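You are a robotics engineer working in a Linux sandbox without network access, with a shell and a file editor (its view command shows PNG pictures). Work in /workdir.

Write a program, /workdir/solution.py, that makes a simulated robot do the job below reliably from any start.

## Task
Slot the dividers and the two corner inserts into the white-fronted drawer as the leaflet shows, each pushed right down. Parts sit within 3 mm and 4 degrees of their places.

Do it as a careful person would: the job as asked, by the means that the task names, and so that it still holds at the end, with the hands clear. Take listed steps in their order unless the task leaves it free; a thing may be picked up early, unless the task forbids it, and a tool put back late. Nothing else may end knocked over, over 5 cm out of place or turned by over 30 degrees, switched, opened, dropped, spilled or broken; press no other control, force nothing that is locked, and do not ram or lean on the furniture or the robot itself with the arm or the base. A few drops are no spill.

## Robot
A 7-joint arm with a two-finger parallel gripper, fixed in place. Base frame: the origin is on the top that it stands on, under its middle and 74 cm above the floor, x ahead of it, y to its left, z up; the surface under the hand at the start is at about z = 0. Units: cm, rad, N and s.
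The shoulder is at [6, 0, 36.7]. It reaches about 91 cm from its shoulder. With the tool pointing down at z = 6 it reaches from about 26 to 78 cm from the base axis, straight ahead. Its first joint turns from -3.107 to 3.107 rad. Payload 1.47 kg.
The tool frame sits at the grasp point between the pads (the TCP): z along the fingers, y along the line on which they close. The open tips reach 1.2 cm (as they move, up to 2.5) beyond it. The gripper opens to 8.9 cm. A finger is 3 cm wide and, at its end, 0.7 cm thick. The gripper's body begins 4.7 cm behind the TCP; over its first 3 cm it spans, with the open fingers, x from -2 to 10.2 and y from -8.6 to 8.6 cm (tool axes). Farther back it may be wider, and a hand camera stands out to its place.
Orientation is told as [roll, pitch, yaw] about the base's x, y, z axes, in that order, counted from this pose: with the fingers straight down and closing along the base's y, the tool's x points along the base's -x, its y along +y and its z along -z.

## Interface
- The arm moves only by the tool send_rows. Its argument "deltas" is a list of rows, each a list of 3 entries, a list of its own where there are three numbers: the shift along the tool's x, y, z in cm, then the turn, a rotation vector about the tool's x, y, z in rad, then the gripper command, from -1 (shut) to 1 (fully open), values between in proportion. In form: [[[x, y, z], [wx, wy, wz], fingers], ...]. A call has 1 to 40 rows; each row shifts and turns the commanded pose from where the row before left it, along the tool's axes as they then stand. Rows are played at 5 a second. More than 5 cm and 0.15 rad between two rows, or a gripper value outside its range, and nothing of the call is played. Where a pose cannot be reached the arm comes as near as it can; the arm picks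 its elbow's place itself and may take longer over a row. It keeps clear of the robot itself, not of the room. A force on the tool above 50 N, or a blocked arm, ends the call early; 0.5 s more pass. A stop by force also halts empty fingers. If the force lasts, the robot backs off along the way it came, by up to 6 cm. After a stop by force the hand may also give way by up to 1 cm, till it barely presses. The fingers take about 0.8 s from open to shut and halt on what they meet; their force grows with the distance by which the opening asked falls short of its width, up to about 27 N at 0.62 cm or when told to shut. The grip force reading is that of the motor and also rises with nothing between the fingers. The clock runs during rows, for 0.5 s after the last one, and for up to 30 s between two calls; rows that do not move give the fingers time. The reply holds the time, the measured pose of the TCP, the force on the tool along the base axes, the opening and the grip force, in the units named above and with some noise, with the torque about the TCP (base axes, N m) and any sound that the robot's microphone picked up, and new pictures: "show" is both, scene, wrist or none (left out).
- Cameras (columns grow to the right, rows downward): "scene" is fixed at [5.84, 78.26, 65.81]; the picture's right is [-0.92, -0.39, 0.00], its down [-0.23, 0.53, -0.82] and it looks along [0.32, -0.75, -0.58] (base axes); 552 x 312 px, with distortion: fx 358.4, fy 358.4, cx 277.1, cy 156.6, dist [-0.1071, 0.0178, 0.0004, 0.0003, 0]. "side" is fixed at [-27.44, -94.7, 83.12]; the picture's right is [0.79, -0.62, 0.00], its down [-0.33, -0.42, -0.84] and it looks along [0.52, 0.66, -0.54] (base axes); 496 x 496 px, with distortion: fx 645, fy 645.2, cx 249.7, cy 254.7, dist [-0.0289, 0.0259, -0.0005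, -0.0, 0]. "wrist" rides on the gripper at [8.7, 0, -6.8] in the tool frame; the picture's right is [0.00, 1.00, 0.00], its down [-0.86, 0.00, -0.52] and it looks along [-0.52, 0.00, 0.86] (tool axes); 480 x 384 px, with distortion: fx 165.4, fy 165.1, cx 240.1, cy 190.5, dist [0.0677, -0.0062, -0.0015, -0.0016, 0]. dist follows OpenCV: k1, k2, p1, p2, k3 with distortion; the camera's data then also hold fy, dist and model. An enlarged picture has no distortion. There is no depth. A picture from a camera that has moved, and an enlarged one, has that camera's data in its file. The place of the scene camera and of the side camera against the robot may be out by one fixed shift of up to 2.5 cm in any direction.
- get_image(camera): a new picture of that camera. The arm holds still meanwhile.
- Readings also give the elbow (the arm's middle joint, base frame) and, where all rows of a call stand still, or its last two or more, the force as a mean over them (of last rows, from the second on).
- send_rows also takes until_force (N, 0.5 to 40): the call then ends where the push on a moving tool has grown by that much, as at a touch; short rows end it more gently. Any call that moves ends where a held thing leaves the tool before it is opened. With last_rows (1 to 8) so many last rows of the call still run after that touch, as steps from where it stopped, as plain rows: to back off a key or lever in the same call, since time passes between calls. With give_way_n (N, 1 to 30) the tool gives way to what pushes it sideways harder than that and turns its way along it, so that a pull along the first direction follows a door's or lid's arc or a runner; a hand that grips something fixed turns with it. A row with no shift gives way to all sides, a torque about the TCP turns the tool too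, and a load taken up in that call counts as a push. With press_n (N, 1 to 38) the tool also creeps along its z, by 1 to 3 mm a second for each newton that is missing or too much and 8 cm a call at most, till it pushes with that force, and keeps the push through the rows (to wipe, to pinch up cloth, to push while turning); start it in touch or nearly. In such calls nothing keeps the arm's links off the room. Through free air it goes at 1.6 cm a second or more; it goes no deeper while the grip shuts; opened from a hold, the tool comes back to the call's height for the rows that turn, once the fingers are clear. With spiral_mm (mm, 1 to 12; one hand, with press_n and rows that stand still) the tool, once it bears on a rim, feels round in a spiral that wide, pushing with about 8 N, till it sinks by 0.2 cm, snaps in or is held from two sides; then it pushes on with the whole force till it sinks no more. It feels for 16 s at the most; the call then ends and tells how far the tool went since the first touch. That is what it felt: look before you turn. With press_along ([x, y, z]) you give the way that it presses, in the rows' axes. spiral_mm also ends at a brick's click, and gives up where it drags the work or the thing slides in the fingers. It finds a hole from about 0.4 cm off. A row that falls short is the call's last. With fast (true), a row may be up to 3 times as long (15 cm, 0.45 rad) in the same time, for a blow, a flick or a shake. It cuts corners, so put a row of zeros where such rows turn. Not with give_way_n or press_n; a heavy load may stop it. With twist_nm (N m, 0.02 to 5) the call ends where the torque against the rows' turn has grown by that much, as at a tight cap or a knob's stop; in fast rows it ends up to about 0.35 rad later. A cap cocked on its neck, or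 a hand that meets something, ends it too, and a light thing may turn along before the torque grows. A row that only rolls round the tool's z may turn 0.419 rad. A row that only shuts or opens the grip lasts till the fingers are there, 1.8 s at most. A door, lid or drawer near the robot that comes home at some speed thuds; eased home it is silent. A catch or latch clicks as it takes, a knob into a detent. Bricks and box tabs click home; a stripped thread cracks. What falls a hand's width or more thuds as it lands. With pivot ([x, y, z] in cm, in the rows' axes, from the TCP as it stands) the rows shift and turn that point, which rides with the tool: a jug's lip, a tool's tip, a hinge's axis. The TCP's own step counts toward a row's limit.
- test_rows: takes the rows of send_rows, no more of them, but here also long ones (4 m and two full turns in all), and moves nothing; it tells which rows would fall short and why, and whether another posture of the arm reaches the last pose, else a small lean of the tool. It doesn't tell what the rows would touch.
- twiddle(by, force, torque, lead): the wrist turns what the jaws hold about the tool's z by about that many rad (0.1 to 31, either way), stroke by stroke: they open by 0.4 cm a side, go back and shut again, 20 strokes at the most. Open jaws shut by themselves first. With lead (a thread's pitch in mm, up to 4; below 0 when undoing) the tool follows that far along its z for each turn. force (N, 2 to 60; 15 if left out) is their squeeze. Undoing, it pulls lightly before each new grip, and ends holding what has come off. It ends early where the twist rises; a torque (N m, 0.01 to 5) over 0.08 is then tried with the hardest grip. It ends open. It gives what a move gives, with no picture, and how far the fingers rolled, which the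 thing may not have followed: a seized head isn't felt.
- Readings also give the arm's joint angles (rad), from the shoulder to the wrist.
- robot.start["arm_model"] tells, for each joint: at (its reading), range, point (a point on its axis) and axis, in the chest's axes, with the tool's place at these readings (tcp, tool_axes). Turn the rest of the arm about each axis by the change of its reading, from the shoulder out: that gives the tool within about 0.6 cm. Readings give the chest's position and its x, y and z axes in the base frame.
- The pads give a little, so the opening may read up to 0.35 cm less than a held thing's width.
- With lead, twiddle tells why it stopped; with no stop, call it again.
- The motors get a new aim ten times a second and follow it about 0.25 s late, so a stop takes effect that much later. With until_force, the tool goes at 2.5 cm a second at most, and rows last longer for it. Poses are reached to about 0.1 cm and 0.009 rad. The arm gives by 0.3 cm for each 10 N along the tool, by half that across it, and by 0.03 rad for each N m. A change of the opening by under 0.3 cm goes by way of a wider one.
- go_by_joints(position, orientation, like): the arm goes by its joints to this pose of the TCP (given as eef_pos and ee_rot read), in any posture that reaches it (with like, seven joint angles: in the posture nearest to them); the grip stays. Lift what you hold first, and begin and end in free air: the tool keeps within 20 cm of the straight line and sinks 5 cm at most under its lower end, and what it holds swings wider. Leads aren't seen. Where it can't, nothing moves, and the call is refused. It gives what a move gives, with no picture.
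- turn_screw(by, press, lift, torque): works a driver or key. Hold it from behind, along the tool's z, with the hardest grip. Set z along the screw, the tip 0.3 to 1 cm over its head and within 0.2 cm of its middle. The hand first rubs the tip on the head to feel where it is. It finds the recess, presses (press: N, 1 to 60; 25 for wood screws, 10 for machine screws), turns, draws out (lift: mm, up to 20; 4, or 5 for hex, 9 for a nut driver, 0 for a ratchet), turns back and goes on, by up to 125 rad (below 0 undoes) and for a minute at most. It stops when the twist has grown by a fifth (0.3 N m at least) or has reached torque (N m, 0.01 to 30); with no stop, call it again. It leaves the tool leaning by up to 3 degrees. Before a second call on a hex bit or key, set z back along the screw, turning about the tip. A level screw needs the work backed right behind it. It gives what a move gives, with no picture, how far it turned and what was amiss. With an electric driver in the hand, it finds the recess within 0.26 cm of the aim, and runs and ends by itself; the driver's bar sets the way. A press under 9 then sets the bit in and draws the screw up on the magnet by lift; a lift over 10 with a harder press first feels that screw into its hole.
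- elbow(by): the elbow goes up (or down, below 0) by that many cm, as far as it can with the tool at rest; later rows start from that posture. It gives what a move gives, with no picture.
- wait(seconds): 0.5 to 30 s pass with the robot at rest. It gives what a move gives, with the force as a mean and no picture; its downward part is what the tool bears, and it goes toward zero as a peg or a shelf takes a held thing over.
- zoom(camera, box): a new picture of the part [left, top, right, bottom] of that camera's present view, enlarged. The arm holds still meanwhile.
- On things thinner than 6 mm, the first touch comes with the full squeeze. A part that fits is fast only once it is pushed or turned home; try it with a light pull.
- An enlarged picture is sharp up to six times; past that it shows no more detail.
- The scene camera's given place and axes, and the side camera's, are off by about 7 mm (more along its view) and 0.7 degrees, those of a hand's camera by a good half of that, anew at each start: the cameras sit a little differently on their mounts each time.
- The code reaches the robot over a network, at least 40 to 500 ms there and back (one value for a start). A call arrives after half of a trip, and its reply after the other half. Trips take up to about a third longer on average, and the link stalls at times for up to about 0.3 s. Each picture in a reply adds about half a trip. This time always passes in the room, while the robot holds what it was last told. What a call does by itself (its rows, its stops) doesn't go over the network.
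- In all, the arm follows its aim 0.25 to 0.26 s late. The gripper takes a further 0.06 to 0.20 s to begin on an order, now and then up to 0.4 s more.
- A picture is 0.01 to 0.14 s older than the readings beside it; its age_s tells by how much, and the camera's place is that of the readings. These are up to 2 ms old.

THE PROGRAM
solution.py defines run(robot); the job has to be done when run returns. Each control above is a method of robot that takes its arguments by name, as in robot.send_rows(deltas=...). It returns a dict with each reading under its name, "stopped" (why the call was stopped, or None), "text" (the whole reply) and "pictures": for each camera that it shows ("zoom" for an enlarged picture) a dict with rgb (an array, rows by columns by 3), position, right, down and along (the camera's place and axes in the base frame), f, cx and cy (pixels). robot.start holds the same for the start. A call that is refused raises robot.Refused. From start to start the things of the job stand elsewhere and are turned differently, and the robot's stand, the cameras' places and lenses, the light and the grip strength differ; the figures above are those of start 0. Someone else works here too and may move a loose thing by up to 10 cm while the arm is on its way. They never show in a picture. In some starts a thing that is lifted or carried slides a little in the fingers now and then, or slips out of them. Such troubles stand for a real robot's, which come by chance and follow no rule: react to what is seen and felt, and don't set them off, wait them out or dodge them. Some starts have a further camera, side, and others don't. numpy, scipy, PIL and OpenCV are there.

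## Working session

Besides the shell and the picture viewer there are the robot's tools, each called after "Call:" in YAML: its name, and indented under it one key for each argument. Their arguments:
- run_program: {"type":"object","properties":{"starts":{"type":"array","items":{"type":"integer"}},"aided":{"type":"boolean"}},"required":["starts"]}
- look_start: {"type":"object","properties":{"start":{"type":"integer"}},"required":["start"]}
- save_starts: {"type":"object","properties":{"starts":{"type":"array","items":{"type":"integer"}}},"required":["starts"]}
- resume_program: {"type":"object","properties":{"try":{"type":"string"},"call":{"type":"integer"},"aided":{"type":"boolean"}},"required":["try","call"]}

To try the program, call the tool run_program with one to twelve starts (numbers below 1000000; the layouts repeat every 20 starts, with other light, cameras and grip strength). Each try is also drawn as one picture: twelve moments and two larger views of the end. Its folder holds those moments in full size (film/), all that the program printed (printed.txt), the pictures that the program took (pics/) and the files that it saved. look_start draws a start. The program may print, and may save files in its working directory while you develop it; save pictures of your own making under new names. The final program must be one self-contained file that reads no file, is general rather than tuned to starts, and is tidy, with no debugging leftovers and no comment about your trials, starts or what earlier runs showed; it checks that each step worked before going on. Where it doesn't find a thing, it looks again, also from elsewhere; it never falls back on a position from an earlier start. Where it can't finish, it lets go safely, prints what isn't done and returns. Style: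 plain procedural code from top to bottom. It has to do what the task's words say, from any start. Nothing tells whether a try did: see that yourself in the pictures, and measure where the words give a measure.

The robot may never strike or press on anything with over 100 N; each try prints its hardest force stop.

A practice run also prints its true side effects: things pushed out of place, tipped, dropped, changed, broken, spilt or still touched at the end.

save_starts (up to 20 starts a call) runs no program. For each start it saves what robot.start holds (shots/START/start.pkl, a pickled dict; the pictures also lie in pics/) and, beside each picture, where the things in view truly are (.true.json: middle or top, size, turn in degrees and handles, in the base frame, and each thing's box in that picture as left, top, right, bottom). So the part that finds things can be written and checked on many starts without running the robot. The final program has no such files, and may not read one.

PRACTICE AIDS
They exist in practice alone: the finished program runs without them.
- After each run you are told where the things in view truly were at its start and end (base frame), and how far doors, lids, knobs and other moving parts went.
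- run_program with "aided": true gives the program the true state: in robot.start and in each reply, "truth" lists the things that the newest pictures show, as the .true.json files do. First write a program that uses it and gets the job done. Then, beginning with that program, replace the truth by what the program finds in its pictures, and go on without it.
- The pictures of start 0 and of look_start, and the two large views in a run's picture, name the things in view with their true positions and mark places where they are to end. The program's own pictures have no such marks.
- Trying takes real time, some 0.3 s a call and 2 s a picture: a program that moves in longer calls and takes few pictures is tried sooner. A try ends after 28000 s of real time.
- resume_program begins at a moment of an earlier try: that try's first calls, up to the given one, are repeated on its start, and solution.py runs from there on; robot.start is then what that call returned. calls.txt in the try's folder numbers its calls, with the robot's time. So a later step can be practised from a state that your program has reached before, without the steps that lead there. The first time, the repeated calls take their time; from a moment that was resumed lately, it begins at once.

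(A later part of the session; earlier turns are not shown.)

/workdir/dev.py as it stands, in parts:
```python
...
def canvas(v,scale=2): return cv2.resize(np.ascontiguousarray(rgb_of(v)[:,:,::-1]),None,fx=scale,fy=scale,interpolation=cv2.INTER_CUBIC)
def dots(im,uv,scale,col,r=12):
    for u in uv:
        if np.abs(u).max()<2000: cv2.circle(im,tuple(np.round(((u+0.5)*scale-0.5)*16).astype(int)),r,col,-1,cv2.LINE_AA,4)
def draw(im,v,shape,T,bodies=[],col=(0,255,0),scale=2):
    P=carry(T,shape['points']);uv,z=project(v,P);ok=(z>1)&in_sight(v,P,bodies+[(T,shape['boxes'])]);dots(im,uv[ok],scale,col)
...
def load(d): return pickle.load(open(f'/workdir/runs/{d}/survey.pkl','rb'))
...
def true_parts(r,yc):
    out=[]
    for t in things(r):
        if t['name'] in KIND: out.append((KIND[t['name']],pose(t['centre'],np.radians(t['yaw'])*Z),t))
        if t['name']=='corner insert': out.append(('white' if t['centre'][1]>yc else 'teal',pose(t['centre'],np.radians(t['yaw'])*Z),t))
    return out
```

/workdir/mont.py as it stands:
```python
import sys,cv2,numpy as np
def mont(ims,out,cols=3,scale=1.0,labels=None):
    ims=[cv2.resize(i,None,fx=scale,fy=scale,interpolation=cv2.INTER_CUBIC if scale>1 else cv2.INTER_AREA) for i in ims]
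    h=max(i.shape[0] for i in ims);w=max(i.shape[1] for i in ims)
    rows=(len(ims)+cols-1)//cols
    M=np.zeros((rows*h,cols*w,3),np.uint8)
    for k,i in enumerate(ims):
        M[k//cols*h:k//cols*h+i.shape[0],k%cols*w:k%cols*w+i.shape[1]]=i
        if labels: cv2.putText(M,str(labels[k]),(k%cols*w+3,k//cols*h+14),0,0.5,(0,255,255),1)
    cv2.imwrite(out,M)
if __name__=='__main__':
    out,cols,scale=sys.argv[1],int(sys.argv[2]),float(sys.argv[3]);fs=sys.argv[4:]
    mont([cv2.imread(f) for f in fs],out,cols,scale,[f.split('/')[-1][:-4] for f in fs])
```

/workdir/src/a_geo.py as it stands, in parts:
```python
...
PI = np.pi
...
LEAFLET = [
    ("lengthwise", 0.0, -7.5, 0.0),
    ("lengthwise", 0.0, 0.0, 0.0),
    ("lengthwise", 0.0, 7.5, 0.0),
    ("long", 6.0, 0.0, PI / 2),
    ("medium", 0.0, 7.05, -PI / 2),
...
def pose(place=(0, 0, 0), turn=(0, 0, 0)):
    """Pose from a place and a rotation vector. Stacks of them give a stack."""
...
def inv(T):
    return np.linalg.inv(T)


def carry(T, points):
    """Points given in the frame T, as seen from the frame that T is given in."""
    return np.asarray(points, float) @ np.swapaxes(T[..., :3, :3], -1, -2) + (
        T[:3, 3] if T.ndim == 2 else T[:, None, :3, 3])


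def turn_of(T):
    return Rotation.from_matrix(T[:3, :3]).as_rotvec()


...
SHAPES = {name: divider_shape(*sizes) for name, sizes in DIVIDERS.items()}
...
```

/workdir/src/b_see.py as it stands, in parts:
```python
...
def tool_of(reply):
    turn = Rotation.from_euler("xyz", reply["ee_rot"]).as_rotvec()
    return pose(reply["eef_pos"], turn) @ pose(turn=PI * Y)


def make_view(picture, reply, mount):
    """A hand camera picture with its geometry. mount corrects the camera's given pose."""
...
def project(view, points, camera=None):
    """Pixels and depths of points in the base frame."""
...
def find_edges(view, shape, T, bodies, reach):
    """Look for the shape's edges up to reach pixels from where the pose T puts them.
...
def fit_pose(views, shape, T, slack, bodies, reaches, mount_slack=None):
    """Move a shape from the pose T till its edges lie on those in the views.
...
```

```bash
cd /workdir && cat runs/009_start1/log.txt | tr -s ' '
```

```text
big 7.2 [36.52, -23.41, 16.29] [0.0, 0.002, 3.14] | vs aim [ 0.22 0.11 -0.29] [0. 0. 0.] | vs last [ 0.22 0.11 -0.29] [0. 0. 0.]
big 9.7 [36.24, -3.16, 16.39] [0.0, 0.002, 3.14] | vs aim [-0.09 -0.14 -0.39] [0. 0. 0.] | vs last [-0.31 -0.25 -0.1 ] [0. 0. 0.]
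big 12.3 [36.38, -23.27, 15.83] [0.0, 0.002, 3.14] | vs aim [ 0.08 -0.03 0.17] [0. 0. 0.] | vs last [0.17 0.11 0.56] [0. 0. 0.]
big 14.9 [36.28, -2.87, 16.05] [0.0, 0.002, 3.14] | vs aim [-0.05 -0.43 -0.05] [0. 0. 0.] | vs last [-0.13 -0.4 -0.22] [0. 0. 0.]
mid 16.4 [36.23, -5.0, 16.01] [0.0, 0.002, 3.14] | vs aim [-0.1 -0.3 -0.01] [0. 0. 0.] | vs last [-0.05 0.13 0.04] [0. 0. 0.]
mid 17.9 [36.24, -2.97, 15.91] [0.0, 0.002, 3.14] | vs aim [-0.09 -0.33 0.09] [0. 0. 0.] | vs last [ 0.01 -0.03 0.1 ] [0. 0. 0.]
mid 19.5 [36.22, -5.05, 16.01] [0.0, 0.002, 3.14] | vs aim [-0.11 -0.25 -0.01] [0. 0. 0.] | vs last [-0.02 0.08 -0.1 ] [0. 0. 0.]
mid 21.0 [36.23, -3.05, 15.93] [0.0, 0.002, 3.14] | vs aim [-0.1 -0.25 0.07] [0. 0. 0.] | vs last [ 0.01 -0. 0.08] [0. 0. 0.]
y.1 22.5 [36.32, -3.12, 15.92] [0.0, 0.002, 3.14] | vs aim [-0.01 -0.28 0.08] [0. 0. 0.] | vs last [ 0.09 -0.03 0.01] [0. 0. 0.]
y.1 24.0 [36.3, -3.32, 15.91] [0.0, 0.002, 3.14] | vs aim [-0.03 -0.18 0.09] [0. 0. 0.] | vs last [-0.02 0.1 0.01] [0. 0. 0.]
y.1 25.5 [36.31, -3.46, 15.92] [0.0, 0.002, 3.14] | vs aim [-0.02 -0.14 0.08] [0. 0. 0.] | vs last [ 0.01 0.04 -0.01] [0. 0. 0.]
y.1 27.1 [36.31, -3.59, 16.0] [0.0, 0.002, 3.14] | vs aim [-0.02 -0.11 -0. ] [0. 0. 0.] | vs last [ 0. 0.03 -0.08] [0. 0. 0.]
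y.1 28.6 [36.32, -3.72, 15.99] [0.0, 0.002, 3.14] | vs aim [-0.01 -0.08 0.01] [0. 0. 0.] | vs last [0.01 0.03 0.01] [0. 0. 0.]
y.1 30.1 [36.24, -3.82, 15.9] [0.0, 0.002, 3.14] | vs aim [-0.09 -0.08 0.1 ] [0. 0. 0.] | vs last [-0.08 0. 0.09] [0. 0. 0.]
y.1 31.6 [36.3, -3.88, 15.9] [0.0, 0.002, 3.14] | vs aim [-0.03 -0.12 0.1 ] [0. 0. 0.] | vs last [ 0.06 -0.04 0. ] [0. 0. 0.]
y.1 33.1 [36.3, -3.88, 15.9] [0.0, 0.002, 3.14] | vs aim [-0.03 -0.22 0.1 ] [0. 0. 0.] | vs last [ 0. -0.1 0. ] [0. 0. 0.]
y-.1 34.6 [36.33, -3.87, 16.0] [0.0, 0.002, 3.14] | vs aim [ 0. -0.13 0. ] [0. 0. 0.] | vs last [ 0.03 0.09 -0.1 ] [0. 0. 0.]
y-.1 36.2 [36.29, -3.73, 15.98] [0.0, 0.002, 3.14] | vs aim [-0.04 -0.17 0.02] [0. 0. 0.] | vs last [-0.04 -0.04 0.02] [0. 0. 0.]
y-.1 37.7 [36.31, -3.59, 16.11] [0.0, 0.002, 3.14] | vs aim [-0.02 -0.21 -0.11] [0. 0. 0.] | vs last [ 0.02 -0.04 -0.13] [0. 0. 0.]
y-.1 39.3 [36.3, -3.59, 16.1] [0.0, 0.002, 3.14] | vs aim [-0.03 -0.11 -0.1 ] [0. 0. 0.] | vs last [-0.01 0.1 0.01] [0. 0. 0.]
y-.1 40.8 [36.38, -3.53, 16.09] [0.0, 0.002, 3.14] | vs aim [ 0.05 -0.07 -0.09] [0. 0. 0.] | vs last [0.08 0.04 0.01] [0. 0. 0.]
y-.1 42.3 [36.32, -3.44, 16.07] [0.0, 0.002, 3.14] | vs aim [-0.01 -0.06 -0.07] [0. 0. 0.] | vs last [-0.06 0.01 0.02] [0. 0. 0.]
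y-.1 43.8 [36.25, -3.32, 16.06] [0.0, 0.002, 3.14] | vs aim [-0.08 -0.08 -0.06] [0. 0. 0.] | vs last [-0.07 -0.02 0.01] [0. 0. 0.]
y-.1 45.4 [36.33, -3.25, 16.07] [0.0, 0.002, 3.14] | vs aim [ 0. -0.05 -0.07] [0. 0. 0.] | vs last [ 0.08 0.03 -0.01] [0. 0. 0.]
x.05 46.9 [36.32, -3.25, 16.07] [0.0, 0.002, 3.14] | vs aim [-0.06 -0.05 -0.07] [0. 0. 0.] | vs last [-0.06 0. -0. ] [0. 0. 0.]
x.05 48.5 [36.39, -3.32, 15.97] [0.0, 0.002, 3.14] | vs aim [-0.04 0.02 0.03] [0. 0. 0.] | vs last [0.02 0.07 0.1 ] [0. 0. 0.]
x.05 50.1 [36.47, -3.24, 15.97] [0.0, 0.002, 3.14] | vs aim [-0.01 -0.06 0.03] [0. 0. 0.] | vs last [ 0.03 -0.08 0. ] [0. 0. 0.]
x.05 51.6 [36.47, -3.24, 15.97] [0.0, 0.002, 3.14] | vs aim [-0.06 -0.06 0.03] [0. 0. 0.] | vs last [-0.05 0. 0. ] [0. 0. 0.]
x.05 53.1 [36.61, -3.27, 15.95] [0.0, 0.002, 3.14] | vs aim [ 0.03 -0.03 0.05] [0. 0. 0.] | vs last [0.09 0.03 0.02] [0. 0. 0.]
x.05 54.6 [36.61, -3.26, 15.96] [0.0, 0.002, 3.14] | vs aim [-0.02 -0.04 0.04] [0. 0. 0.] | vs last [-0.05 -0.01 -0.01] [0. 0. 0.]
z.05 56.1 [36.6, -3.24, 16.06] [0.0, 0.002, 3.14] | vs aim [-0.03 -0.06 -0.11] [0. 0. 0.] | vs last [-0.01 -0.02 -0.15] [0. 0. 0.]
z.05 57.7 [36.61, -3.39, 15.92] [0.0, 0.002, 3.14] | vs aim [-0.02 0.09 -0.02] [0. 0. 0.] | vs last [0.01 0.15 0.09] [0. 0. 0.]
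z.05 59.3 [36.55, -3.32, 15.85] [0.0, 0.002, 3.14] | vs aim [-0.08 0.02 0. ] [0. 0. 0.] | vs last [-0.06 -0.07 0.02] [0. 0. 0.]
z.05 60.8 [36.61, -3.25, 15.83] [0.0, 0.002, 3.14] | vs aim [-0.02 -0.05 -0.03] [0. 0. 0.] | vs last [ 0.06 -0.07 -0.03] [0. 0. 0.]
z.05 62.3 [36.6, -3.25, 15.83] [0.0, 0.002, 3.14] | vs aim [-0.03 -0.05 -0.08] [0. 0. 0.] | vs last [-0.01 0. -0.05] [0. 0. 0.]
z.05 63.9 [36.59, -3.26, 15.72] [0.0, 0.002, 3.14] | vs aim [-0.04 -0.04 -0.02] [0. 0. 0.] | vs last [-0.01 0.01 0.06] [0. 0. 0.]
wx 65.4 [36.59, -3.26, 15.73] [0.0, 0.002, 3.14] | vs aim [-0.04 -0.04 -0.03] [-4. 0. 0.] | vs last [ 0. -0. -0.01] [-4. 0. 0.]
wx 66.9 [36.54, -3.34, 15.74] [-0.007, -0.003, 3.14] | vs aim [-0.09 0.04 -0.04] [-1. -5. 0.] | vs last [-0.05 0.08 -0.01] [ 2. -5. 0.]
wx 68.4 [36.57, -3.35, 15.71] [-0.012, 0.002, 3.14] | vs aim [-0.06 0.05 -0.01] [-1. -1. -1.] | vs last [0.03 0.01 0.03] [ 0. 4. -1.]
wx 69.9 [36.56, -3.35, 15.7] [-0.012, 0.002, 3.14] | vs aim [-0.07 0.05 -0. ] [-5. -1. -1.] | vs last [-0.01 0. 0.01] [-5. -1. -1.]
wx 71.5 [36.71, -3.35, 15.69] [-0.019, -0.003, 3.14] | vs aim [0.08 0.05 0.01] [-1. -5. 0.] | vs last [ 0.15 -0. 0.01] [ 2. -5. 0.]
wx 73.0 [36.7, -3.36, 15.69] [-0.025, 0.002, 3.14] | vs aim [0.07 0.06 0.01] [ 1. -1. -1.] | vs last [-0.01 0.01 -0. ] [ 1. 4. -1.]
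wz 74.5 [36.62, -3.29, 15.67] [-0.025, 0.002, 3.14] | vs aim [-0.01 -0.01 0.03] [ 0. -1. -4.] | vs last [-0.08 -0.07 0.02] [-1. -1. -5.]
wz 76.0 [36.62, -3.29, 15.66] [-0.025, 0.002, 3.131] | vs aim [-0.01 -0.01 0.04] [0. 0. 0.] | vs last [-0. 0. 0.01] [-1. 0. 4.]
wz 77.5 [36.62, -3.29, 15.66] [-0.025, 0.002, 3.131] | vs aim [-0.01 -0.01 0.04] [ 0. 0. -4.] | vs last [0. 0. 0.] [ 0. 0. -4.]
wz 79.0 [36.7, -3.34, 15.66] [-0.025, 0.002, 3.123] | vs aim [0.07 0.04 0.04] [0. 0. 0.] | vs last [ 0.08 0.05 -0. ] [-1. 0. 3.]
wz 80.6 [36.7, -3.33, 15.66] [-0.025, 0.002, 3.123] | vs aim [0.07 0.03 0.04] [ 0. 0. -4.] | vs last [-0. -0.01 0. ] [-1. -1. -5.]
wz 82.1 [36.7, -3.33, 15.66] [-0.025, 0.002, 3.123] | vs aim [0.07 0.03 0.04] [ 0. 0. -8.] | vs last [-0. -0. -0.] [-1. -1. -5.]
z.5 84.6 [36.61, -3.26, 12.61] [-0.024, 0.0, 3.117] | vs aim [-0.03 0.03 0.09] [-1. -2. -1.] | vs last [-0.1 0.01 0.05] [-2. -2. 6.]
z.5 87.1 [36.71, -3.41, 15.69] [-0.024, 0.0, 3.117] | vs aim [0.08 0.11 0.01] [-1. -2. -1.] | vs last [ 0.1 0.07 -0.08] [-1. -1. -1.]
z.5 89.7 [36.68, -3.15, 12.72] [-0.024, 0.0, 3.117] | vs aim [ 0.04 -0.08 -0.02] [-1. -2. -1.] | vs last [-0.04 -0.19 -0.02] [-1. -1. -1.]
z.5 92.2 [36.57, -3.33, 15.66] [-0.024, 0.0, 3.117] | vs aim [-0.06 0.03 0.04] [-1. -2. -1.] | vs last [-0.11 0.11 0.06] [-1. -1. -1.]
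big0 94.9 [36.13, -22.93, 14.93] [-0.024, 0.0, 3.117] | vs aim [ 0. -0.35 0.3 ] [-1. -2. -1.] | vs last [ 0.04 -0.38 0.26] [-1. -1. -1.]
st 97.0 [36.12, -23.06, 14.95] [-0.024, 0.0, 3.117] | vs aim [-0.01 -0.22 0.28] [-1. -2. -1.] | vs last [-0.01 0.13 -0.02] [-1. -1. -1.]
big0 99.0 [36.58, -3.03, 15.62] [-0.021, 0.0, 3.117] | vs aim [-0.06 -0.27 0.09] [-4. -2. -1.] | vs last [-0.03 -0.05 -0.19] [-4. 0. 0.]
st 100.3 [36.55, -3.09, 15.61] [-0.024, 0.0, 3.117] | vs aim [-0.09 -0.21 0.1 ] [-1. -2. -1.] | vs last [-0.03 0.06 0.01] [ 3. -1. -1.]
```

```bash
cd /workdir && cat > t8.py <<'E'
from dev import *
cal=pickle.load(open('cal.pkl','rb'))
offs=[0,0,0,2.2,1.8,1.8,-.5,-.5]
for d,(T,M) in cal.items():
    L=load(d);R={l['tag']:l for l in L};yc=round(T[1,3])
    for k in range(8):
        if f'above{k}' not in R: continue
        r=R[f'above{k}']
        if r['opening']<0.3: continue
        v=make_view(r['pictures']['wrist'],r,M);kind=LEAFLET[k][0]
        c=[(P,t) for n,P,t in true_parts(r,yc) if n==kind];P,t=min(c,key=lambda a:np.linalg.norm(a[0][:3,3]-r['eef_pos']))
        H0=pose([-offs[k],0,2.05],PI*X)
        q=carry(inv(v['tool']),P[:3,3])
        Tf,sh=fit_pose([v],SHAPES[kind],v['tool']@H0,[0.5,0.05,0.5,0.003,0.07,0.003],[],[8,5,3,2])
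        H=inv(v['tool'])@Tf
        if t['tilt']>0 or abs(q[2]-2.05)>.15 or np.abs(H[:3,3]-q).max()>0.15 or abs(turn_of(inv(H0)@H)[1])>0.015: print(d,k,'true',(q-H0[:3,3]).round(2),t['tilt'],'fit',(H-H0)[:3,3].round(2),np.degrees(turn_of(inv(H0)@H)).round(1),round(sh,2))
E
python t8.py
```

```text
005_start0 0 true [-0.04  0.05  0.94] 0 fit [ 0.39 -0.06 -0.26] [-1.2  0.2 -0. ] 0.73
005_start0 1 true [-0.01 -0.03  0.58] 0 fit [ 0.51 -0.03 -0.14] [-1.1 -3.6  0.4] 0.76
005_start0 2 true [-0.12 -0.03  0.57] 0 fit [ 0.56 -0.03  0.16] [-0.9 -5.6  0.6] 0.73
005_start0 3 true [0.08 0.01 0.5 ] 0 fit [-0.02 -0.11 -0.72] [-1.4 -0.2  0.1] 0.75
005_start0 4 true [-0.04  0.02  0.46] 0 fit [0.07 0.03 1.01] [ 0.5 -3.5  0.5] 0.7
005_start0 6 true [0.05 0.03 0.55] 0 fit [ 0.19 -0.07 -0.04] [-0.5 -1.6  0. ] 0.69
007_start10 0 true [ 0.01 -0.04  0.23] 0 fit [ 0.11  0.06 -0.21] [ 0.6 -0.1 -0.3] 0.74
007_start10 1 true [-0.14 -0.03 -0.01] 0 fit [-0.03  0.03 -0.15] [ 0.  -1.1 -0.5] 0.69
007_start10 2 true [ 0.03 -0.06 -0.04] 0 fit [-0.01  0.02 -0.35] [ 0.1  0.3 -0.5] 0.74
007_start10 3 true [ 0.04  0.04 -0.08] 0 fit [-0.01  0.09 -0.83] [ 0.   1.  -0.4] 0.71
007_start10 5 true [-0.02  0.02  0.  ] 0 fit [0.21 0.04 0.06] [ 0.  -0.9 -0.4] 0.67
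007_start10 6 true [ 2.69  0.03 -2.43] 56 fit [ 1.07 -0.1  -5.2 ] [ 4.5 22.3 -1.6] 0.48
007_start10 7 true [-0.05 -0.02 -0.08] 0 fit [-0.04  0.07  0.38] [-0.  -0.2 -0.1] 0.52
007_start11 0 true [0.01 0.01 0.13] 0 fit [-0.05 -0.01 -0.07] [ 0.1  0.3 -0.3] 0.78
007_start11 1 true [ 0.    0.   -0.04] 0 fit [ 0.45 -0.04 -1.06] [-1.4 -2.   0.2] 0.73
007_start11 2 true [-0.09 -0.05  0.03] 0 fit [ 0.63 -0.02 -0.58] [-1.1 -5.6  0.6] 0.69
007_start11 3 true [ 0.12 -0.02 -0.05] 0 fit [ 0.   -0.07 -1.42] [-1.5  0.4 -0.1] 0.78
007_start11 4 true [0.08 0.05 0.05] 0 fit [ 0.13  0.01 -0.04] [ 0.2  1.7 -0.4] 0.64
007_start11 5 true [ 0.05 -0.01 -0.07] 0 fit [ 0.36 -0.09 -1.44] [-1.6  1.7 -0.5] 0.68
007_start11 6 true [-0.03 -0.02 -0.02] 0 fit [-0.08 -0.   -0.27] [-0.1 -0.4 -0.3] 0.61
007_start11 7 true [-0.12 -0.01  0.14] 0 fit [-0.07  0.   -0.09] [ 0.1 -0.8 -0.1] 0.63
007_start12 3 true [0.11 0.   0.05] 0 fit [ 0.06 -0.   -0.01] [-0.   1.1 -0.1] 0.77
007_start12 5 true [ 0.04 -0.01 -0.13] 0 fit [ 0.04  0.05 -0.31] [0.1 3.3 0.1] 0.78
007_start12 6 true [ 0.12  0.04 -0.06] 0 fit [-0.31 -0.03  0.02] [0.3 1.7 0.1] 0.73
007_start12 7 true [0.01 0.01 0.11] 0 fit [-0.07  0.03  0.17] [0.2 3.8 0. ] 0.64
007_start13 0 true [ 0.03 -0.02  0.06] 0 fit [-0.09  0.1  -0.13] [-0.7 -0.1 -0.1] 0.75
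007_start13 1 true [-0.05 -0.03  0.01] 0 fit [-0.14  0.07 -0.18] [-0.6  0.9  0. ] 0.71
007_start13 2 true [ 0.03 -0.03 -0.02] 0 fit [-0.09  0.07 -0.17] [-0.6 -0.1 -0.1] 0.76
007_start13 3 true [ 0.05 -0.03 -0.07] 0 fit [ 0.05  0.02 -0.59] [-0.4  4.4  0.1] 0.82
007_start13 4 true [-0.01  0.03 -0.01] 0 fit [ 0.25 -0.    0.25] [-0.6 -2.5 -0.7] 0.68
007_start13 5 true [-0.06 -0.01  0.03] 0 fit [-0.05  0.03  0.44] [-0.6 -2.3 -0.3] 0.71
007_start13 6 true [-0.08 -0.02  0.03] 0 fit [-0.05  0.03 -0.22] [-0.2 -0.3  0. ] 0.73
007_start13 7 true [ 0.02 -0.    0.05] 0 fit [-0.21  0.02  0.37] [-0.3 -2.3  0. ] 0.72
007_start14 0 true [-0.07  0.05 -0.09] 0 fit [ 0.17 -0.02 -0.52] [ 1.1 -2.8 -0.7] 0.65
007_start14 1 true [-0.06  0.04 -0.02] 0 fit [ 0.22 -0.01 -0.47] [ 1.1 -3.3 -0.9] 0.69
007_start14 2 true [-0.02  0.02  0.01] 0 fit [ 0.27 -0.02 -0.3 ] [ 1.  -3.8 -0.9] 0.76
007_start14 3 true [-0.03  0.04  0.25] 7 fit [-0.91 -0.02  0.43] [ 0.6 -6.5  0. ] 0.74
007_start14 4 true [0.01 0.03 0.01] 0 fit [ 0.12  0.05 -1.  ] [ 1.   2.8 -0.1] 0.6
007_start14 5 true [0.09 0.04 0.17] 2 fit [ 0.14  0.   -0.14] [0.  0.7 0.1] 0.64
007_start14 6 true [ 0.06 -0.03  0.04] 0 fit [-0.08  0.04  0.01] [ 0.2  1.1 -0.3] 0.6
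007_start14 7 true [0.03 0.05 0.03] 0 fit [ 0.01  0.02 -0.18] [ 0.  -0.7 -0.2] 0.62
007_start15 0 true [-0.17 -0.06 -0.02] 0 fit [0.03 0.09 0.03] [-0.7 -2.7 -0.3] 0.76
007_start15 1 true [0.05 0.01 0.02] 0 fit [ 0.05  0.13 -0.18] [-0.7 -0.2 -0.2] 0.82
007_start15 2 true [ 0.03 -0.02 -0.1 ] 0 fit [ 0.07  0.13 -0.26] [-0.6 -0.  -0.2] 0.84
007_start15 3 true [-0.02 -0.04  0.06] 0 fit [-0.    0.11 -0.29] [-0.5  1.  -0.1] 0.86
007_start15 4 true [-0.13  0.04  0.18] 4 fit [ 0.04  0.11 -0.41] [-0.3 -0.   0.3] 0.78
007_start15 5 true [-0.05 -0.03  0.14] 1 fit [ 0.03  0.14 -0.16] [-0.5  0.8 -0.1] 0.72
007_start15 6 true [-0.08  0.   -0.01] 0 fit [ 0.02  0.06 -0.24] [0.  1.8 0.1] 0.72
007_start15 7 true [0.01 0.01 0.15] 0 fit [-0.01  0.08 -0.05] [0.  0.4 0. ] 0.76
007_start16 0 true [-0.01  0.01  0.1 ] 0 fit [-0.02 -0.   -0.06] [-0.  -0.3 -0.3] 0.72
007_start16 3 true [ 0.07 -0.04 -0.01] 0 fit [ 0.01 -0.   -0.31] [-0.   1.5 -0.1] 0.77
007_start16 5 true [ 0.01 -0.03 -0.01] 0 fit [ 0.09 -0.01 -0.28] [-0.   2.3 -0. ] 0.64
007_start16 6 true [0.03 0.02 0.18] 0 fit [-0.05  0.01 -0.13] [-0.   1.  -0.2] 0.71
007_start16 7 true [-0.16  0.02  0.18] 0 fit [-0.21 -0.01 -0.06] [-0.2 -0.5  0. ] 0.77
007_start17 3 true [-0.16 -0.01 -0.08] 0 fit [ 0.27 -0.08 -0.33] [ 0.6  2.9 -0.5] 0.73
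007_start17 4 true [-0.08  0.05 -0.04] 0 fit [-0.11 -0.03  0.25] [ 0.7  0.5 -0.3] 0.7
007_start17 7 true [-0.02  0.03 -0.03] 0 fit [-0.34 -0.04  0.68] [ 0.1 -2.4 -1.5] 0.68
007_start7 0 true [ 0.02 -0.01 -0.08] 0 fit [ 0.11 -0.01 -0.26] [ 0.  -0.4 -0.2] 0.66
007_start7 3 true [-0.03  0.05  0.  ] 0 fit [-0.01  0.04 -0.07] [ 0.   0.9 -0.2] 0.7
007_start7 4 true [ 0.02 -0.04  0.03] 0 fit [0.2  0.02 0.81] [ 0.  -4.8  0.1] 0.66
007_start7 5 true [-0.02  0.01  0.04] 0 fit [ 0.11  0.05 -0.37] [0.  3.9 0. ] 0.68
007_start7 6 true [-0.07 -0.02  0.03] 0 fit [-0.01 -0.02 -0.37] [ 0.1  0.1 -0.2] 0.75
```

```bash
cd /workdir && python - <<'E'
from dev import *
ims=[]
for s in range(20):
    d=pickle.load(open(f'shots/{s}/start.pkl','rb'));p=d['pictures']['scene'];ims.append(p['rgb'][:,:,::-1]);print(s,np.round(p['position']),round(p['f']),p['rgb'].shape[:2],'side' in d['pictures'],end='; ')
mont(ims,'v/a.png',4,0.8,list(range(20)))
L=load('005_start0');R={l['tag']:l for l in L}
mont([R[t]['pictures']['zoom']['rgb'][:,:,::-1] for t in ('abovez0','abovez3','abovez4','abovez6')],'v/b.png',4,1)
E
```

```text
0 [ 6. 78. 66.] 358 (312, 552) True; 1 [-14. -74.  83.] 363 (312, 552) True; 2 [  7. -73.  72.] 343 (312, 552) True; 3 [ -22. -134.  122.] 387 (312, 552) True; 4 [-25. -81. 103.] 387 (312, 552) True; 5 [ -30. -107.   93.] 387 (312, 552) True; 6 [ -25. -134.  116.] 387 (312, 552) True; 7 [ -6. -68.  79.] 339 (312, 552) True; 8 [ -3. -40.  95.] 349 (312, 552) True; 9 [-0. 60. 84.] 360 (312, 552) True; 10 [  7. -79.  85.] 313 (312, 552) True; 11 [ -6. -55.  91.] 347 (312, 552) True; 12 [ -9. -72.  64.] 359 (312, 552) True; 13 [  1. -83.  67.] 352 (312, 552) True; 14 [-11. -63.  85.] 358 (312, 552) True; 15 [  6. -70.  83.] 358 (312, 552) True; 16 [ -4. -71.  78.] 341 (312, 552) True;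 17 [42. 52. 81.] 300 (312, 552) True; 18 [-26.  86. 146.] 387 (312, 552) True; 19 [ -0. -82.  77.] 340 (312, 552) True; 
```

View /workdir/v/a.png

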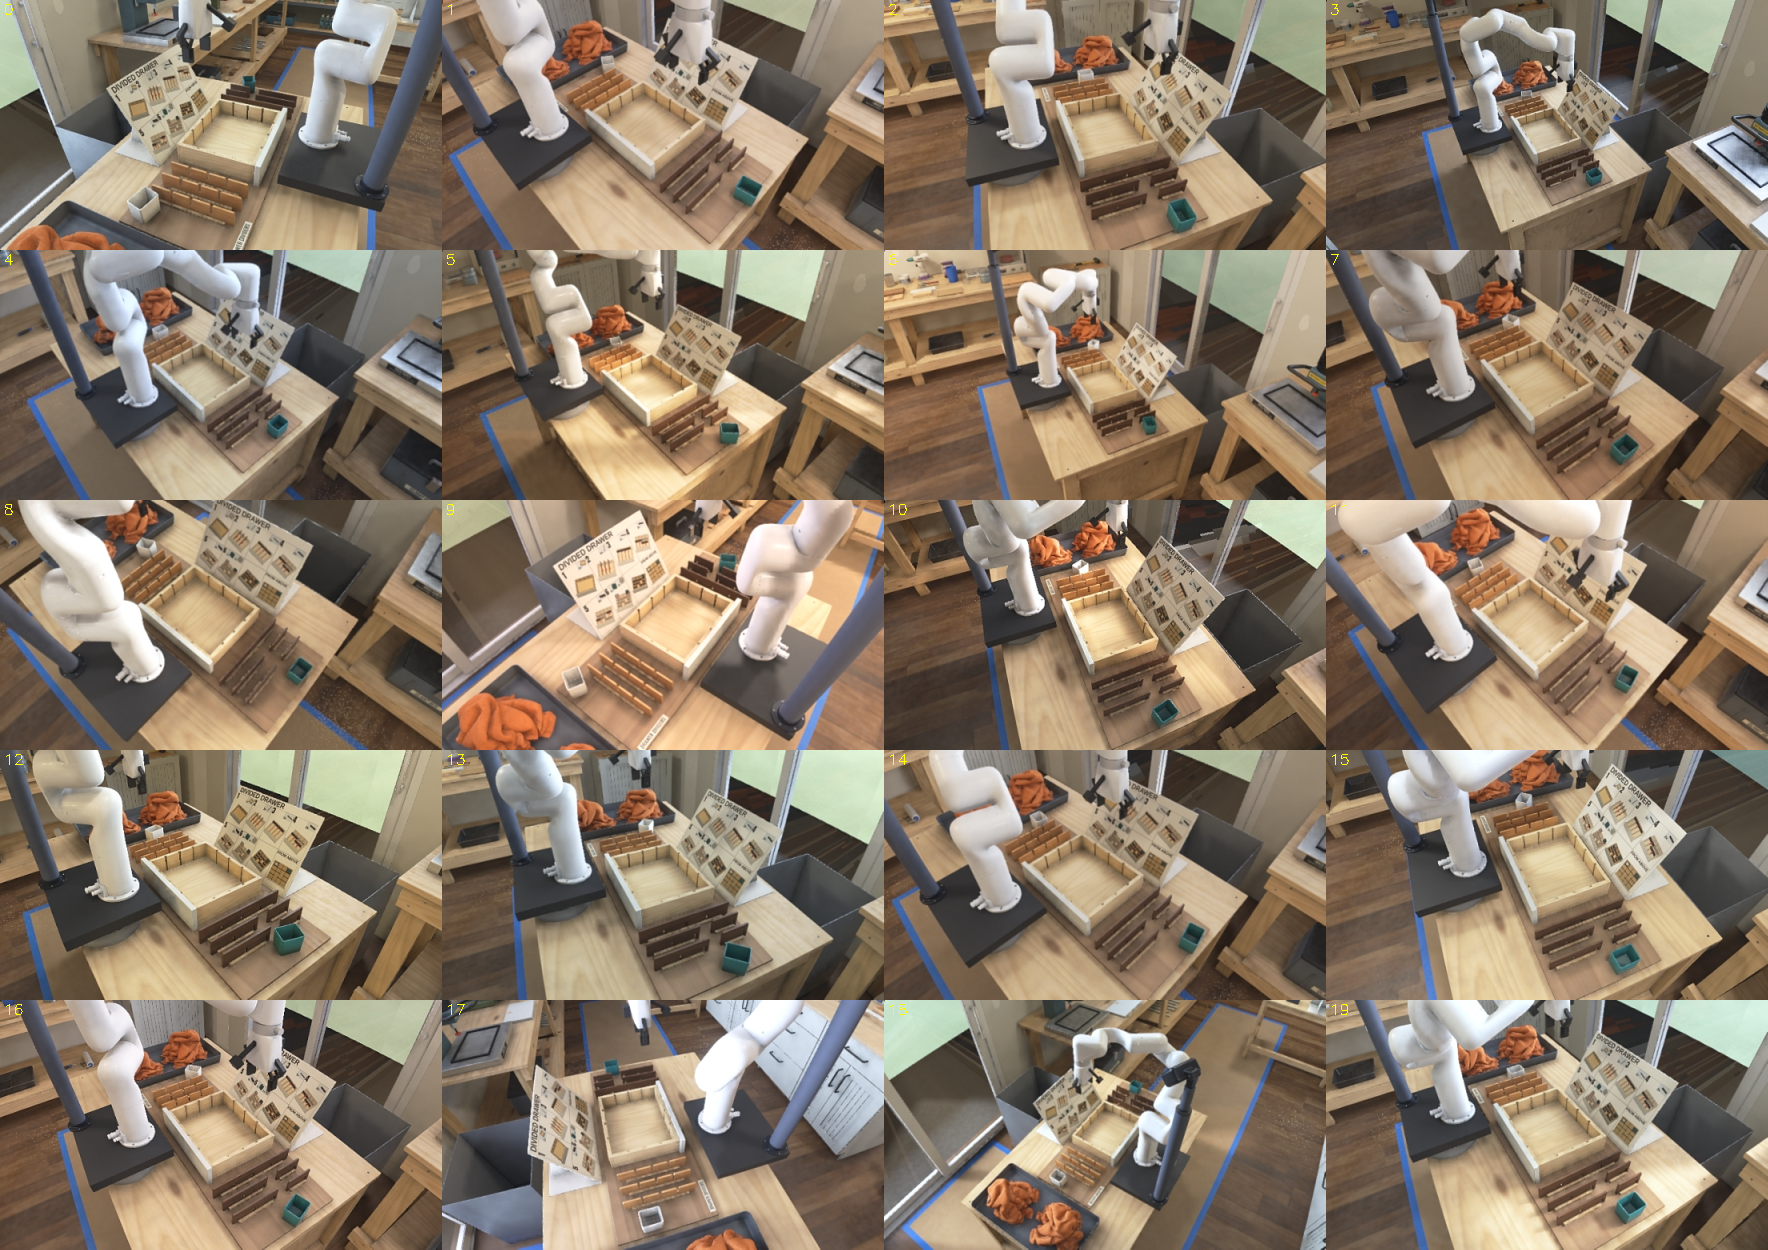

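View /workdir/v/b.png

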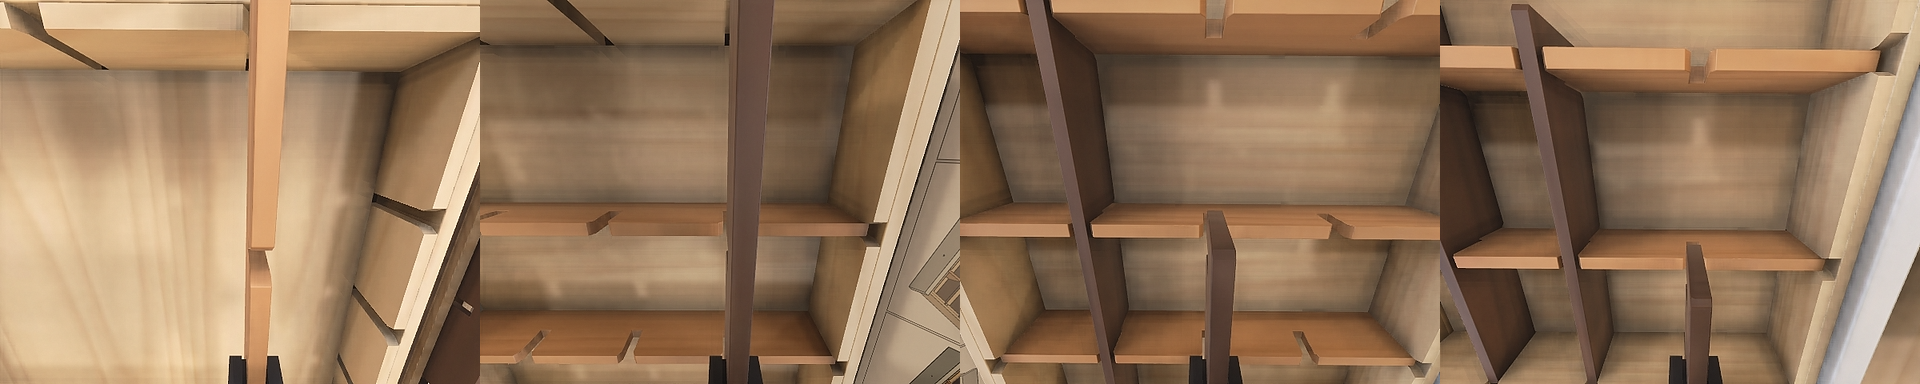

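```bash
cd /workdir && cat src/a_geo.py src/b_see.py > solution.py && cat >> solution.py <<'E'

def run(robot):
    np.set_printoptions(precision=3,suppress=True,linewidth=170)
    O=[0,0,0];f=open('log.txt','w')
    r=robot.go_by_joints(position=[36.33,-3.27,18],orientation=[0,0,PI],like=[0,-0.6,0,2.8,0,0.9,0])
    r=robot.send_rows(deltas=[[O,O,1]]*2)
    S={'aim':tool_of(r)}
    def mv(tag,rows,**kw):
        for d,w,g in rows: S['aim']=S['aim']@pose(d,w)
        q=robot.send_rows(deltas=rows,**kw)
        T=tool_of(q);e=inv(S['aim'])@T
        print(tag,q['time'],e[:3,3].round(2),turn_of(e)*1000//1,q['elbow'],q['stopped'] or '',file=f)
    st=lambda n:[[O,O,1]]*n
    for step in (4,2,1):
        for k in range(4): mv(f'big{step}',[[[0,step*(1-2*(k%2)),0],O,1]]*(20//step)+st(3))
    for k in range(2):
        mv('big4',[[[0,4*(1-2*(k%2)),0],O,1]]*5+st(3))
        mv('still15',st(15))
        for j in range(2): mv('jig',[[[0,0,.15],O,1],[[0,0,-.15],O,1]]*5+st(2))
    for k in range(2):
        mv('big4',[[[0,4*(1-2*(k%2)),0],O,1]]*5+st(3))
        for j in range(4): mv('down.5',[[[0,0,.1],O,1]]*5+st(2),until_force=1.5)
        mv('up',[[[0,0,-2],O,1]]+st(2))
    for k in range(2):
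        mv('big4',[[[0,4*(1-2*(k%2)),0],O,1]]*5+st(3))
        for j in range(2): mv('down2',[[[0,0,.5],O,1]]*4+st(2),until_force=1.0)
        mv('up',[[[0,0,-4],O,1]]+st(2))
    f.close()
E
```

```text
(no output)
```

Call:
run_program:
  starts: [1]

```text
start 1: the program ran to its end; ended at 121 s after 42 calls; force stops 0; side effects: none; picture: runs/010_start1/film.png
truly, at the start (base frame, cm): lengthwise divider middle [33.5, 4.8, 3.7], turned 0.0 degrees; lengthwise divider middle [33.5, 10.0, 3.7], turned 0.0 degrees; lengthwise divider middle [33.5, 15.2, 3.7], turned 0.0 degrees; long cross divider middle [33.5, -40.8, 3.7], turned 0.0 degrees; medium cross divider middle [26.7, -46.0, 3.7], turned 0.0 degrees; medium cross divider middle [26.7, -51.2, 3.7], turned 0.0 degrees; short cross divider middle [44.0, -46.0, 3.7], turned 0.0 degrees; short cross divider middle [44.0, -51.2, 3.7], turned 0.0 degrees; corner insert middle [47.0, 21.6, 4.0], turned -124.0 degrees; corner insert middle [35.6, -60.6, 4.0], turned 99.0 degrees; maple drawer box middle [33.5, -18.0, 5.0], turned -90.0 degrees; drawer job board middle [33.5, -18.0, 1.0], turned -90.0 degrees; drawer leaflet middle [61.8, -18.0, 13.3], turned -90.0 degrees
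truly, at the end (base frame, cm): lengthwise divider middle [33.5, 4.8, 3.7], turned 0.0 degrees; lengthwise divider middle [33.5, 10.0, 3.7], turned 0.0 degrees; lengthwise divider middle [33.5, 15.2, 3.7], turned 0.0 degrees; long cross divider middle [33.5, -40.8, 3.7], turned 0.0 degrees; medium cross divider middle [26.7, -46.0, 3.7], turned 0.0 degrees; medium cross divider middle [26.7, -51.2, 3.7], turned 0.0 degrees; short cross divider middle [44.0, -46.0, 3.7], turned 0.0 degrees; short cross divider middle [44.0, -51.2, 3.7], turned 0.0 degrees; corner insert middle [47.0, 21.6, 4.0], turned -124.0 degrees; corner insert middle [35.6, -60.6, 4.0], turned 99.0 degrees; maple drawer box middle [33.5, -18.0, 5.0], turned -90.0 degrees; drawer job board middle [33.5, -18.0, 1.0], turned -90.0 degrees; drawer leaflet middle [61.8, -18.0, 13.3], turned -90.0 degrees
```

```bash
cd /workdir && cat runs/010_start1/log.txt | tr -s ' '
```

```text
big4 7.2 [ 0.28 0.06 -0.35] [-2. -7. -3.] [9.09, -3.11, 66.24] 
big4 9.8 [-0.04 -0.21 -0.37] [-2. -7. -3.] [2.33, -1.42, 66.14] 
big4 12.3 [ 0.15 -0.08 0.12] [-2. -7. -3.] [9.55, -3.22, 66.25] 
big4 14.9 [-0.02 -0.47 -0.09] [-2. -5. -4.] [2.43, -1.76, 66.03] 
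big2 18.4 [-0.04 0.11 0.07] [-2. -7. -4.] [9.48, -3.29, 66.25] 
big2 21.9 [ 0.03 -0. 0.07] [-2. -7. -4.] [3.12, -1.71, 66.16] 
big2 25.5 [ 0.27 -0.04 -0.19] [-2. -7. -4.] [9.18, -3.24, 66.28] 
big2 29.0 [-0.03 -0.03 0.01] [-2. -7. -4.] [2.81, -1.83, 66.23] 
big1 34.5 [ 0.06 -0.09 0.06] [-2. -7. -4.] [9.2, -3.25, 65.95] 
big1 40.0 [-0.01 -0.15 0.13] [-2. -7. -4.] [2.97, -1.76, 66.23] 
big1 45.5 [ 0.18 -0.03 -0.23] [-2. -7. -3.] [9.02, -3.06, 65.99] 
big1 51.0 [ 0.01 -0.04 -0.06] [-2. -7. -3.] [2.3, -2.06, 66.18] 
big4 53.5 [-0.31 -0.03 0.06] [-2. -7. -3.] [9.0, -3.02, 66.32] 
still15 57.5 [-0.31 -0.03 0.06] [-2. -7. -3.] [9.0, -3.02, 66.32] 
jig 60.8 [ 0.18 -0.01 -0.02] [-2. -5. -4.] [9.1, -3.1, 66.28] 
jig 64.2 [ 0.09 -0.16 0.04] [-2. -7. -3.] [9.1, -3.1, 66.28] 
big4 66.7 [-0.06 0.04 -0.15] [-2. -5. -4.] [2.33, -1.76, 66.24] 
still15 70.6 [-0.06 0.05 -0.14] [-2. -7. -4.] [2.33, -1.76, 66.24] 
jig 73.9 [ 0.06 -0.05 -0.02] [-2. -5. -4.] [2.6, -1.84, 66.0] 
jig 77.2 [ 0.01 0.03 -0.06] [-2. -7. -3.] [2.52, -1.67, 66.28] 
big4 79.7 [ 0.32 0.01 -0.02] [-2. -7. -4.] [9.45, -3.23, 66.38] 
down.5 82.0 [ 0.11 -0.1 -0.08] [-2. -7. -4.] [9.67, -3.16, 66.02] 
down.5 84.4 [ 0.05 -0.11 0.05] [-2. -7. -4.] [10.41, -3.0, 66.19] 
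down.5 86.7 [ 0.08 -0.1 -0.03] [-2. -5. -4.] [10.87, -3.07, 65.87] 
down.5 89.0 [ 0. -0.17 -0.02] [-2. -7. -4.] [11.23, -3.13, 65.92] 
up 90.5 [ 0. -0.01 0.18] [-2. -5. -4.] [9.46, -3.3, 66.41] 
big4 93.0 [ 0.08 -0.25 0.2 ] [-2. -7. -3.] [2.74, -1.94, 66.27] 
down.5 95.3 [-0.01 -0.13 0.08] [-2. -5. -3.] [3.31, -1.9, 66.15] 
down.5 97.7 [-0.01 -0.16 -0.07] [-2. -7. -3.] [3.62, -2.34, 66.45] 
down.5 100.0 [-0.03 0.03 -0.01] [-2. -7. -3.] [4.43, -2.05, 66.63] 
down.5 102.4 [-0.1 -0.03 -0.16] [-2. -5. -3.] [4.79, -1.67, 66.44] 
up 104.0 [-0.14 0.18 -0.15] [-2. -5. -4.] [2.53, -2.25, 66.15] 
big4 106.5 [-0.01 -0.1 -0.42] [-2. -7. -4.] [8.57, -3.41, 66.1] 
down2 108.6 [ 0.06 -0.08 -0.15] [-2. -7. -4.] [11.26, -3.32, 65.65] 
down2 110.7 [-0.06 -0.02 -0.11] [-2. -7. -3.] [13.38, -3.01, 65.72] 
up 112.3 [ 0.01 -0.07 0.02] [-2. -5. -4.] [9.08, -3.25, 66.1] 
big4 114.8 [ 0.03 -0.05 0.16] [-2. -7. -4.] [2.94, -1.77, 66.22] 
down2 116.9 [ 0. -0.03 -0.13] [-2. -7. -4.] [4.44, -1.61, 66.56] 
down2 119.1 [ 0.11 -0.04 0. ] [-2. -7. -4.] [7.28, -1.55, 66.32] 
up 120.6 [ 0.13 -0.05 -0.05] [-2. -5. -3.] [2.6, -2.14, 66.36] 
```

```bash
cd /workdir && cat > t9.py <<'E'
from dev import *
cal=pickle.load(open('cal.pkl','rb'));ims=[]
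for d in ('007_start10','007_start17','007_start14','007_start15'):
    T,M=cal[d]
    L=load(d);R={l['tag']:l for l in L}
    for t in ('over','cal0','cal1','cal2'):
        v=make_view(R[t]['pictures']['wrist'],R[t],M)
        idx,px,n,b=find_edges(v,SHAPES['drawer'],T,[],2)
        r=((project(v,carry(T,SHAPES['drawer']['points'][idx]))[0]-px)*n).sum(1)
        e=inv(v['tool'])@v['given']
        T2,sh=fit_pose([v],SHAPES['drawer'],T,[1,1,1,.03,.03,.03],[],[3,2])
        print(d,t,np.median(np.abs(r[b>.03])).round(2),(T2-T)[:3,3].round(2),np.degrees(turn_of(inv(T)@T2)).round(2),round(sh,2),e[:3,3].round(2),turn_of(e))
        if d=='007_start10':
            im=canvas(v);draw(im,v,SHAPES['drawer'],T);dots(im,px[b>.03],2,(0,0,255));ims.append(im)
mont(ims[1:3],'v/a.png',2,1)
E
python t9.py
```

```text
007_start10 over 0.43 [0.03 0.14 0.17] [ 0.42 -0.26  0.09] 0.63 [ 8.68 -0.   -6.81] [-0.429 -0.426  1.527]
007_start10 cal0 0.27 [-0.  0.  0.] [-0.02  0.05  0.02] 0.79 [ 8.66 -0.04 -6.84] [-0.428 -0.425  1.528]
007_start10 cal1 0.34 [ 0.02  0.01 -0.02] [-0.22 -0.07 -0.04] 0.7 [ 8.68  0.   -6.79] [-0.426 -0.427  1.526]
007_start10 cal2 0.4 [ 0.01 -0.01 -0.05] [-0.01 -0.24  0.03] 0.83 [ 8.65  0.   -6.83] [-0.426 -0.424  1.528]
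007_start17 over 0.46 [0.04 0.1  0.14] [ 0.15 -0.48  0.02] 0.66 [ 8.67  0.02 -6.88] [-0.425 -0.424  1.529]
007_start17 cal0 0.3 [-0.01 -0.    0.01] [-0.06 -0.26 -0.05] 0.82 [ 8.66  0.02 -6.84] [-0.425 -0.425  1.53 ]
007_start17 cal1 0.36 [-0.01  0.02  0.01] [-0.02 -0.18  0.01] 0.81 [ 8.65  0.03 -6.87] [-0.427 -0.424  1.528]
007_start17 cal2 0.34 [ 0.01  0.   -0.  ] [0.08 0.1  0.01] 0.83 [ 8.69  0.02 -6.87] [-0.423 -0.428  1.529]
007_start14 over 0.32 [0.04 0.04 0.06] [ 0.12 -0.29 -0.04] 0.89 [ 8.65 -0.01 -6.85] [-0.426 -0.428  1.529]
007_start14 cal0 0.32 [-0.01 -0.02  0.02] [ 0.01 -0.16 -0.05] 0.86 [ 8.67 -0.02 -6.82] [-0.425 -0.428  1.527]
007_start14 cal1 0.3 [-0.01  0.   -0.01] [-0.03 -0.14 -0.02] 0.9 [ 8.7  -0.02 -6.83] [-0.424 -0.426  1.528]
007_start14 cal2 0.2 [ 0.01  0.   -0.  ] [0.07 0.15 0.01] 0.91 [ 8.63  0.   -6.85] [-0.427 -0.427  1.528]
007_start15 over 0.15 [0.02 0.02 0.04] [-0.   -0.14 -0.05] 0.94 [ 8.7   0.01 -6.85] [-0.426 -0.425  1.528]
007_start15 cal0 0.19 [-0.02 -0.02  0.03] [-0.   -0.08  0.01] 0.97 [ 8.67  0.04 -6.82] [-0.427 -0.424  1.529]
007_start15 cal1 0.22 [0.   0.01 0.01] [-0.2  -0.15 -0.04] 0.94 [ 8.66  0.01 -6.8 ] [-0.428 -0.426  1.528]
007_start15 cal2 0.16 [ 0.01 -0.01 -0.02] [-0.03 -0.13 -0.  ] 0.96 [ 8.68 -0.03 -6.84] [-0.424 -0.425  1.53 ]
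```

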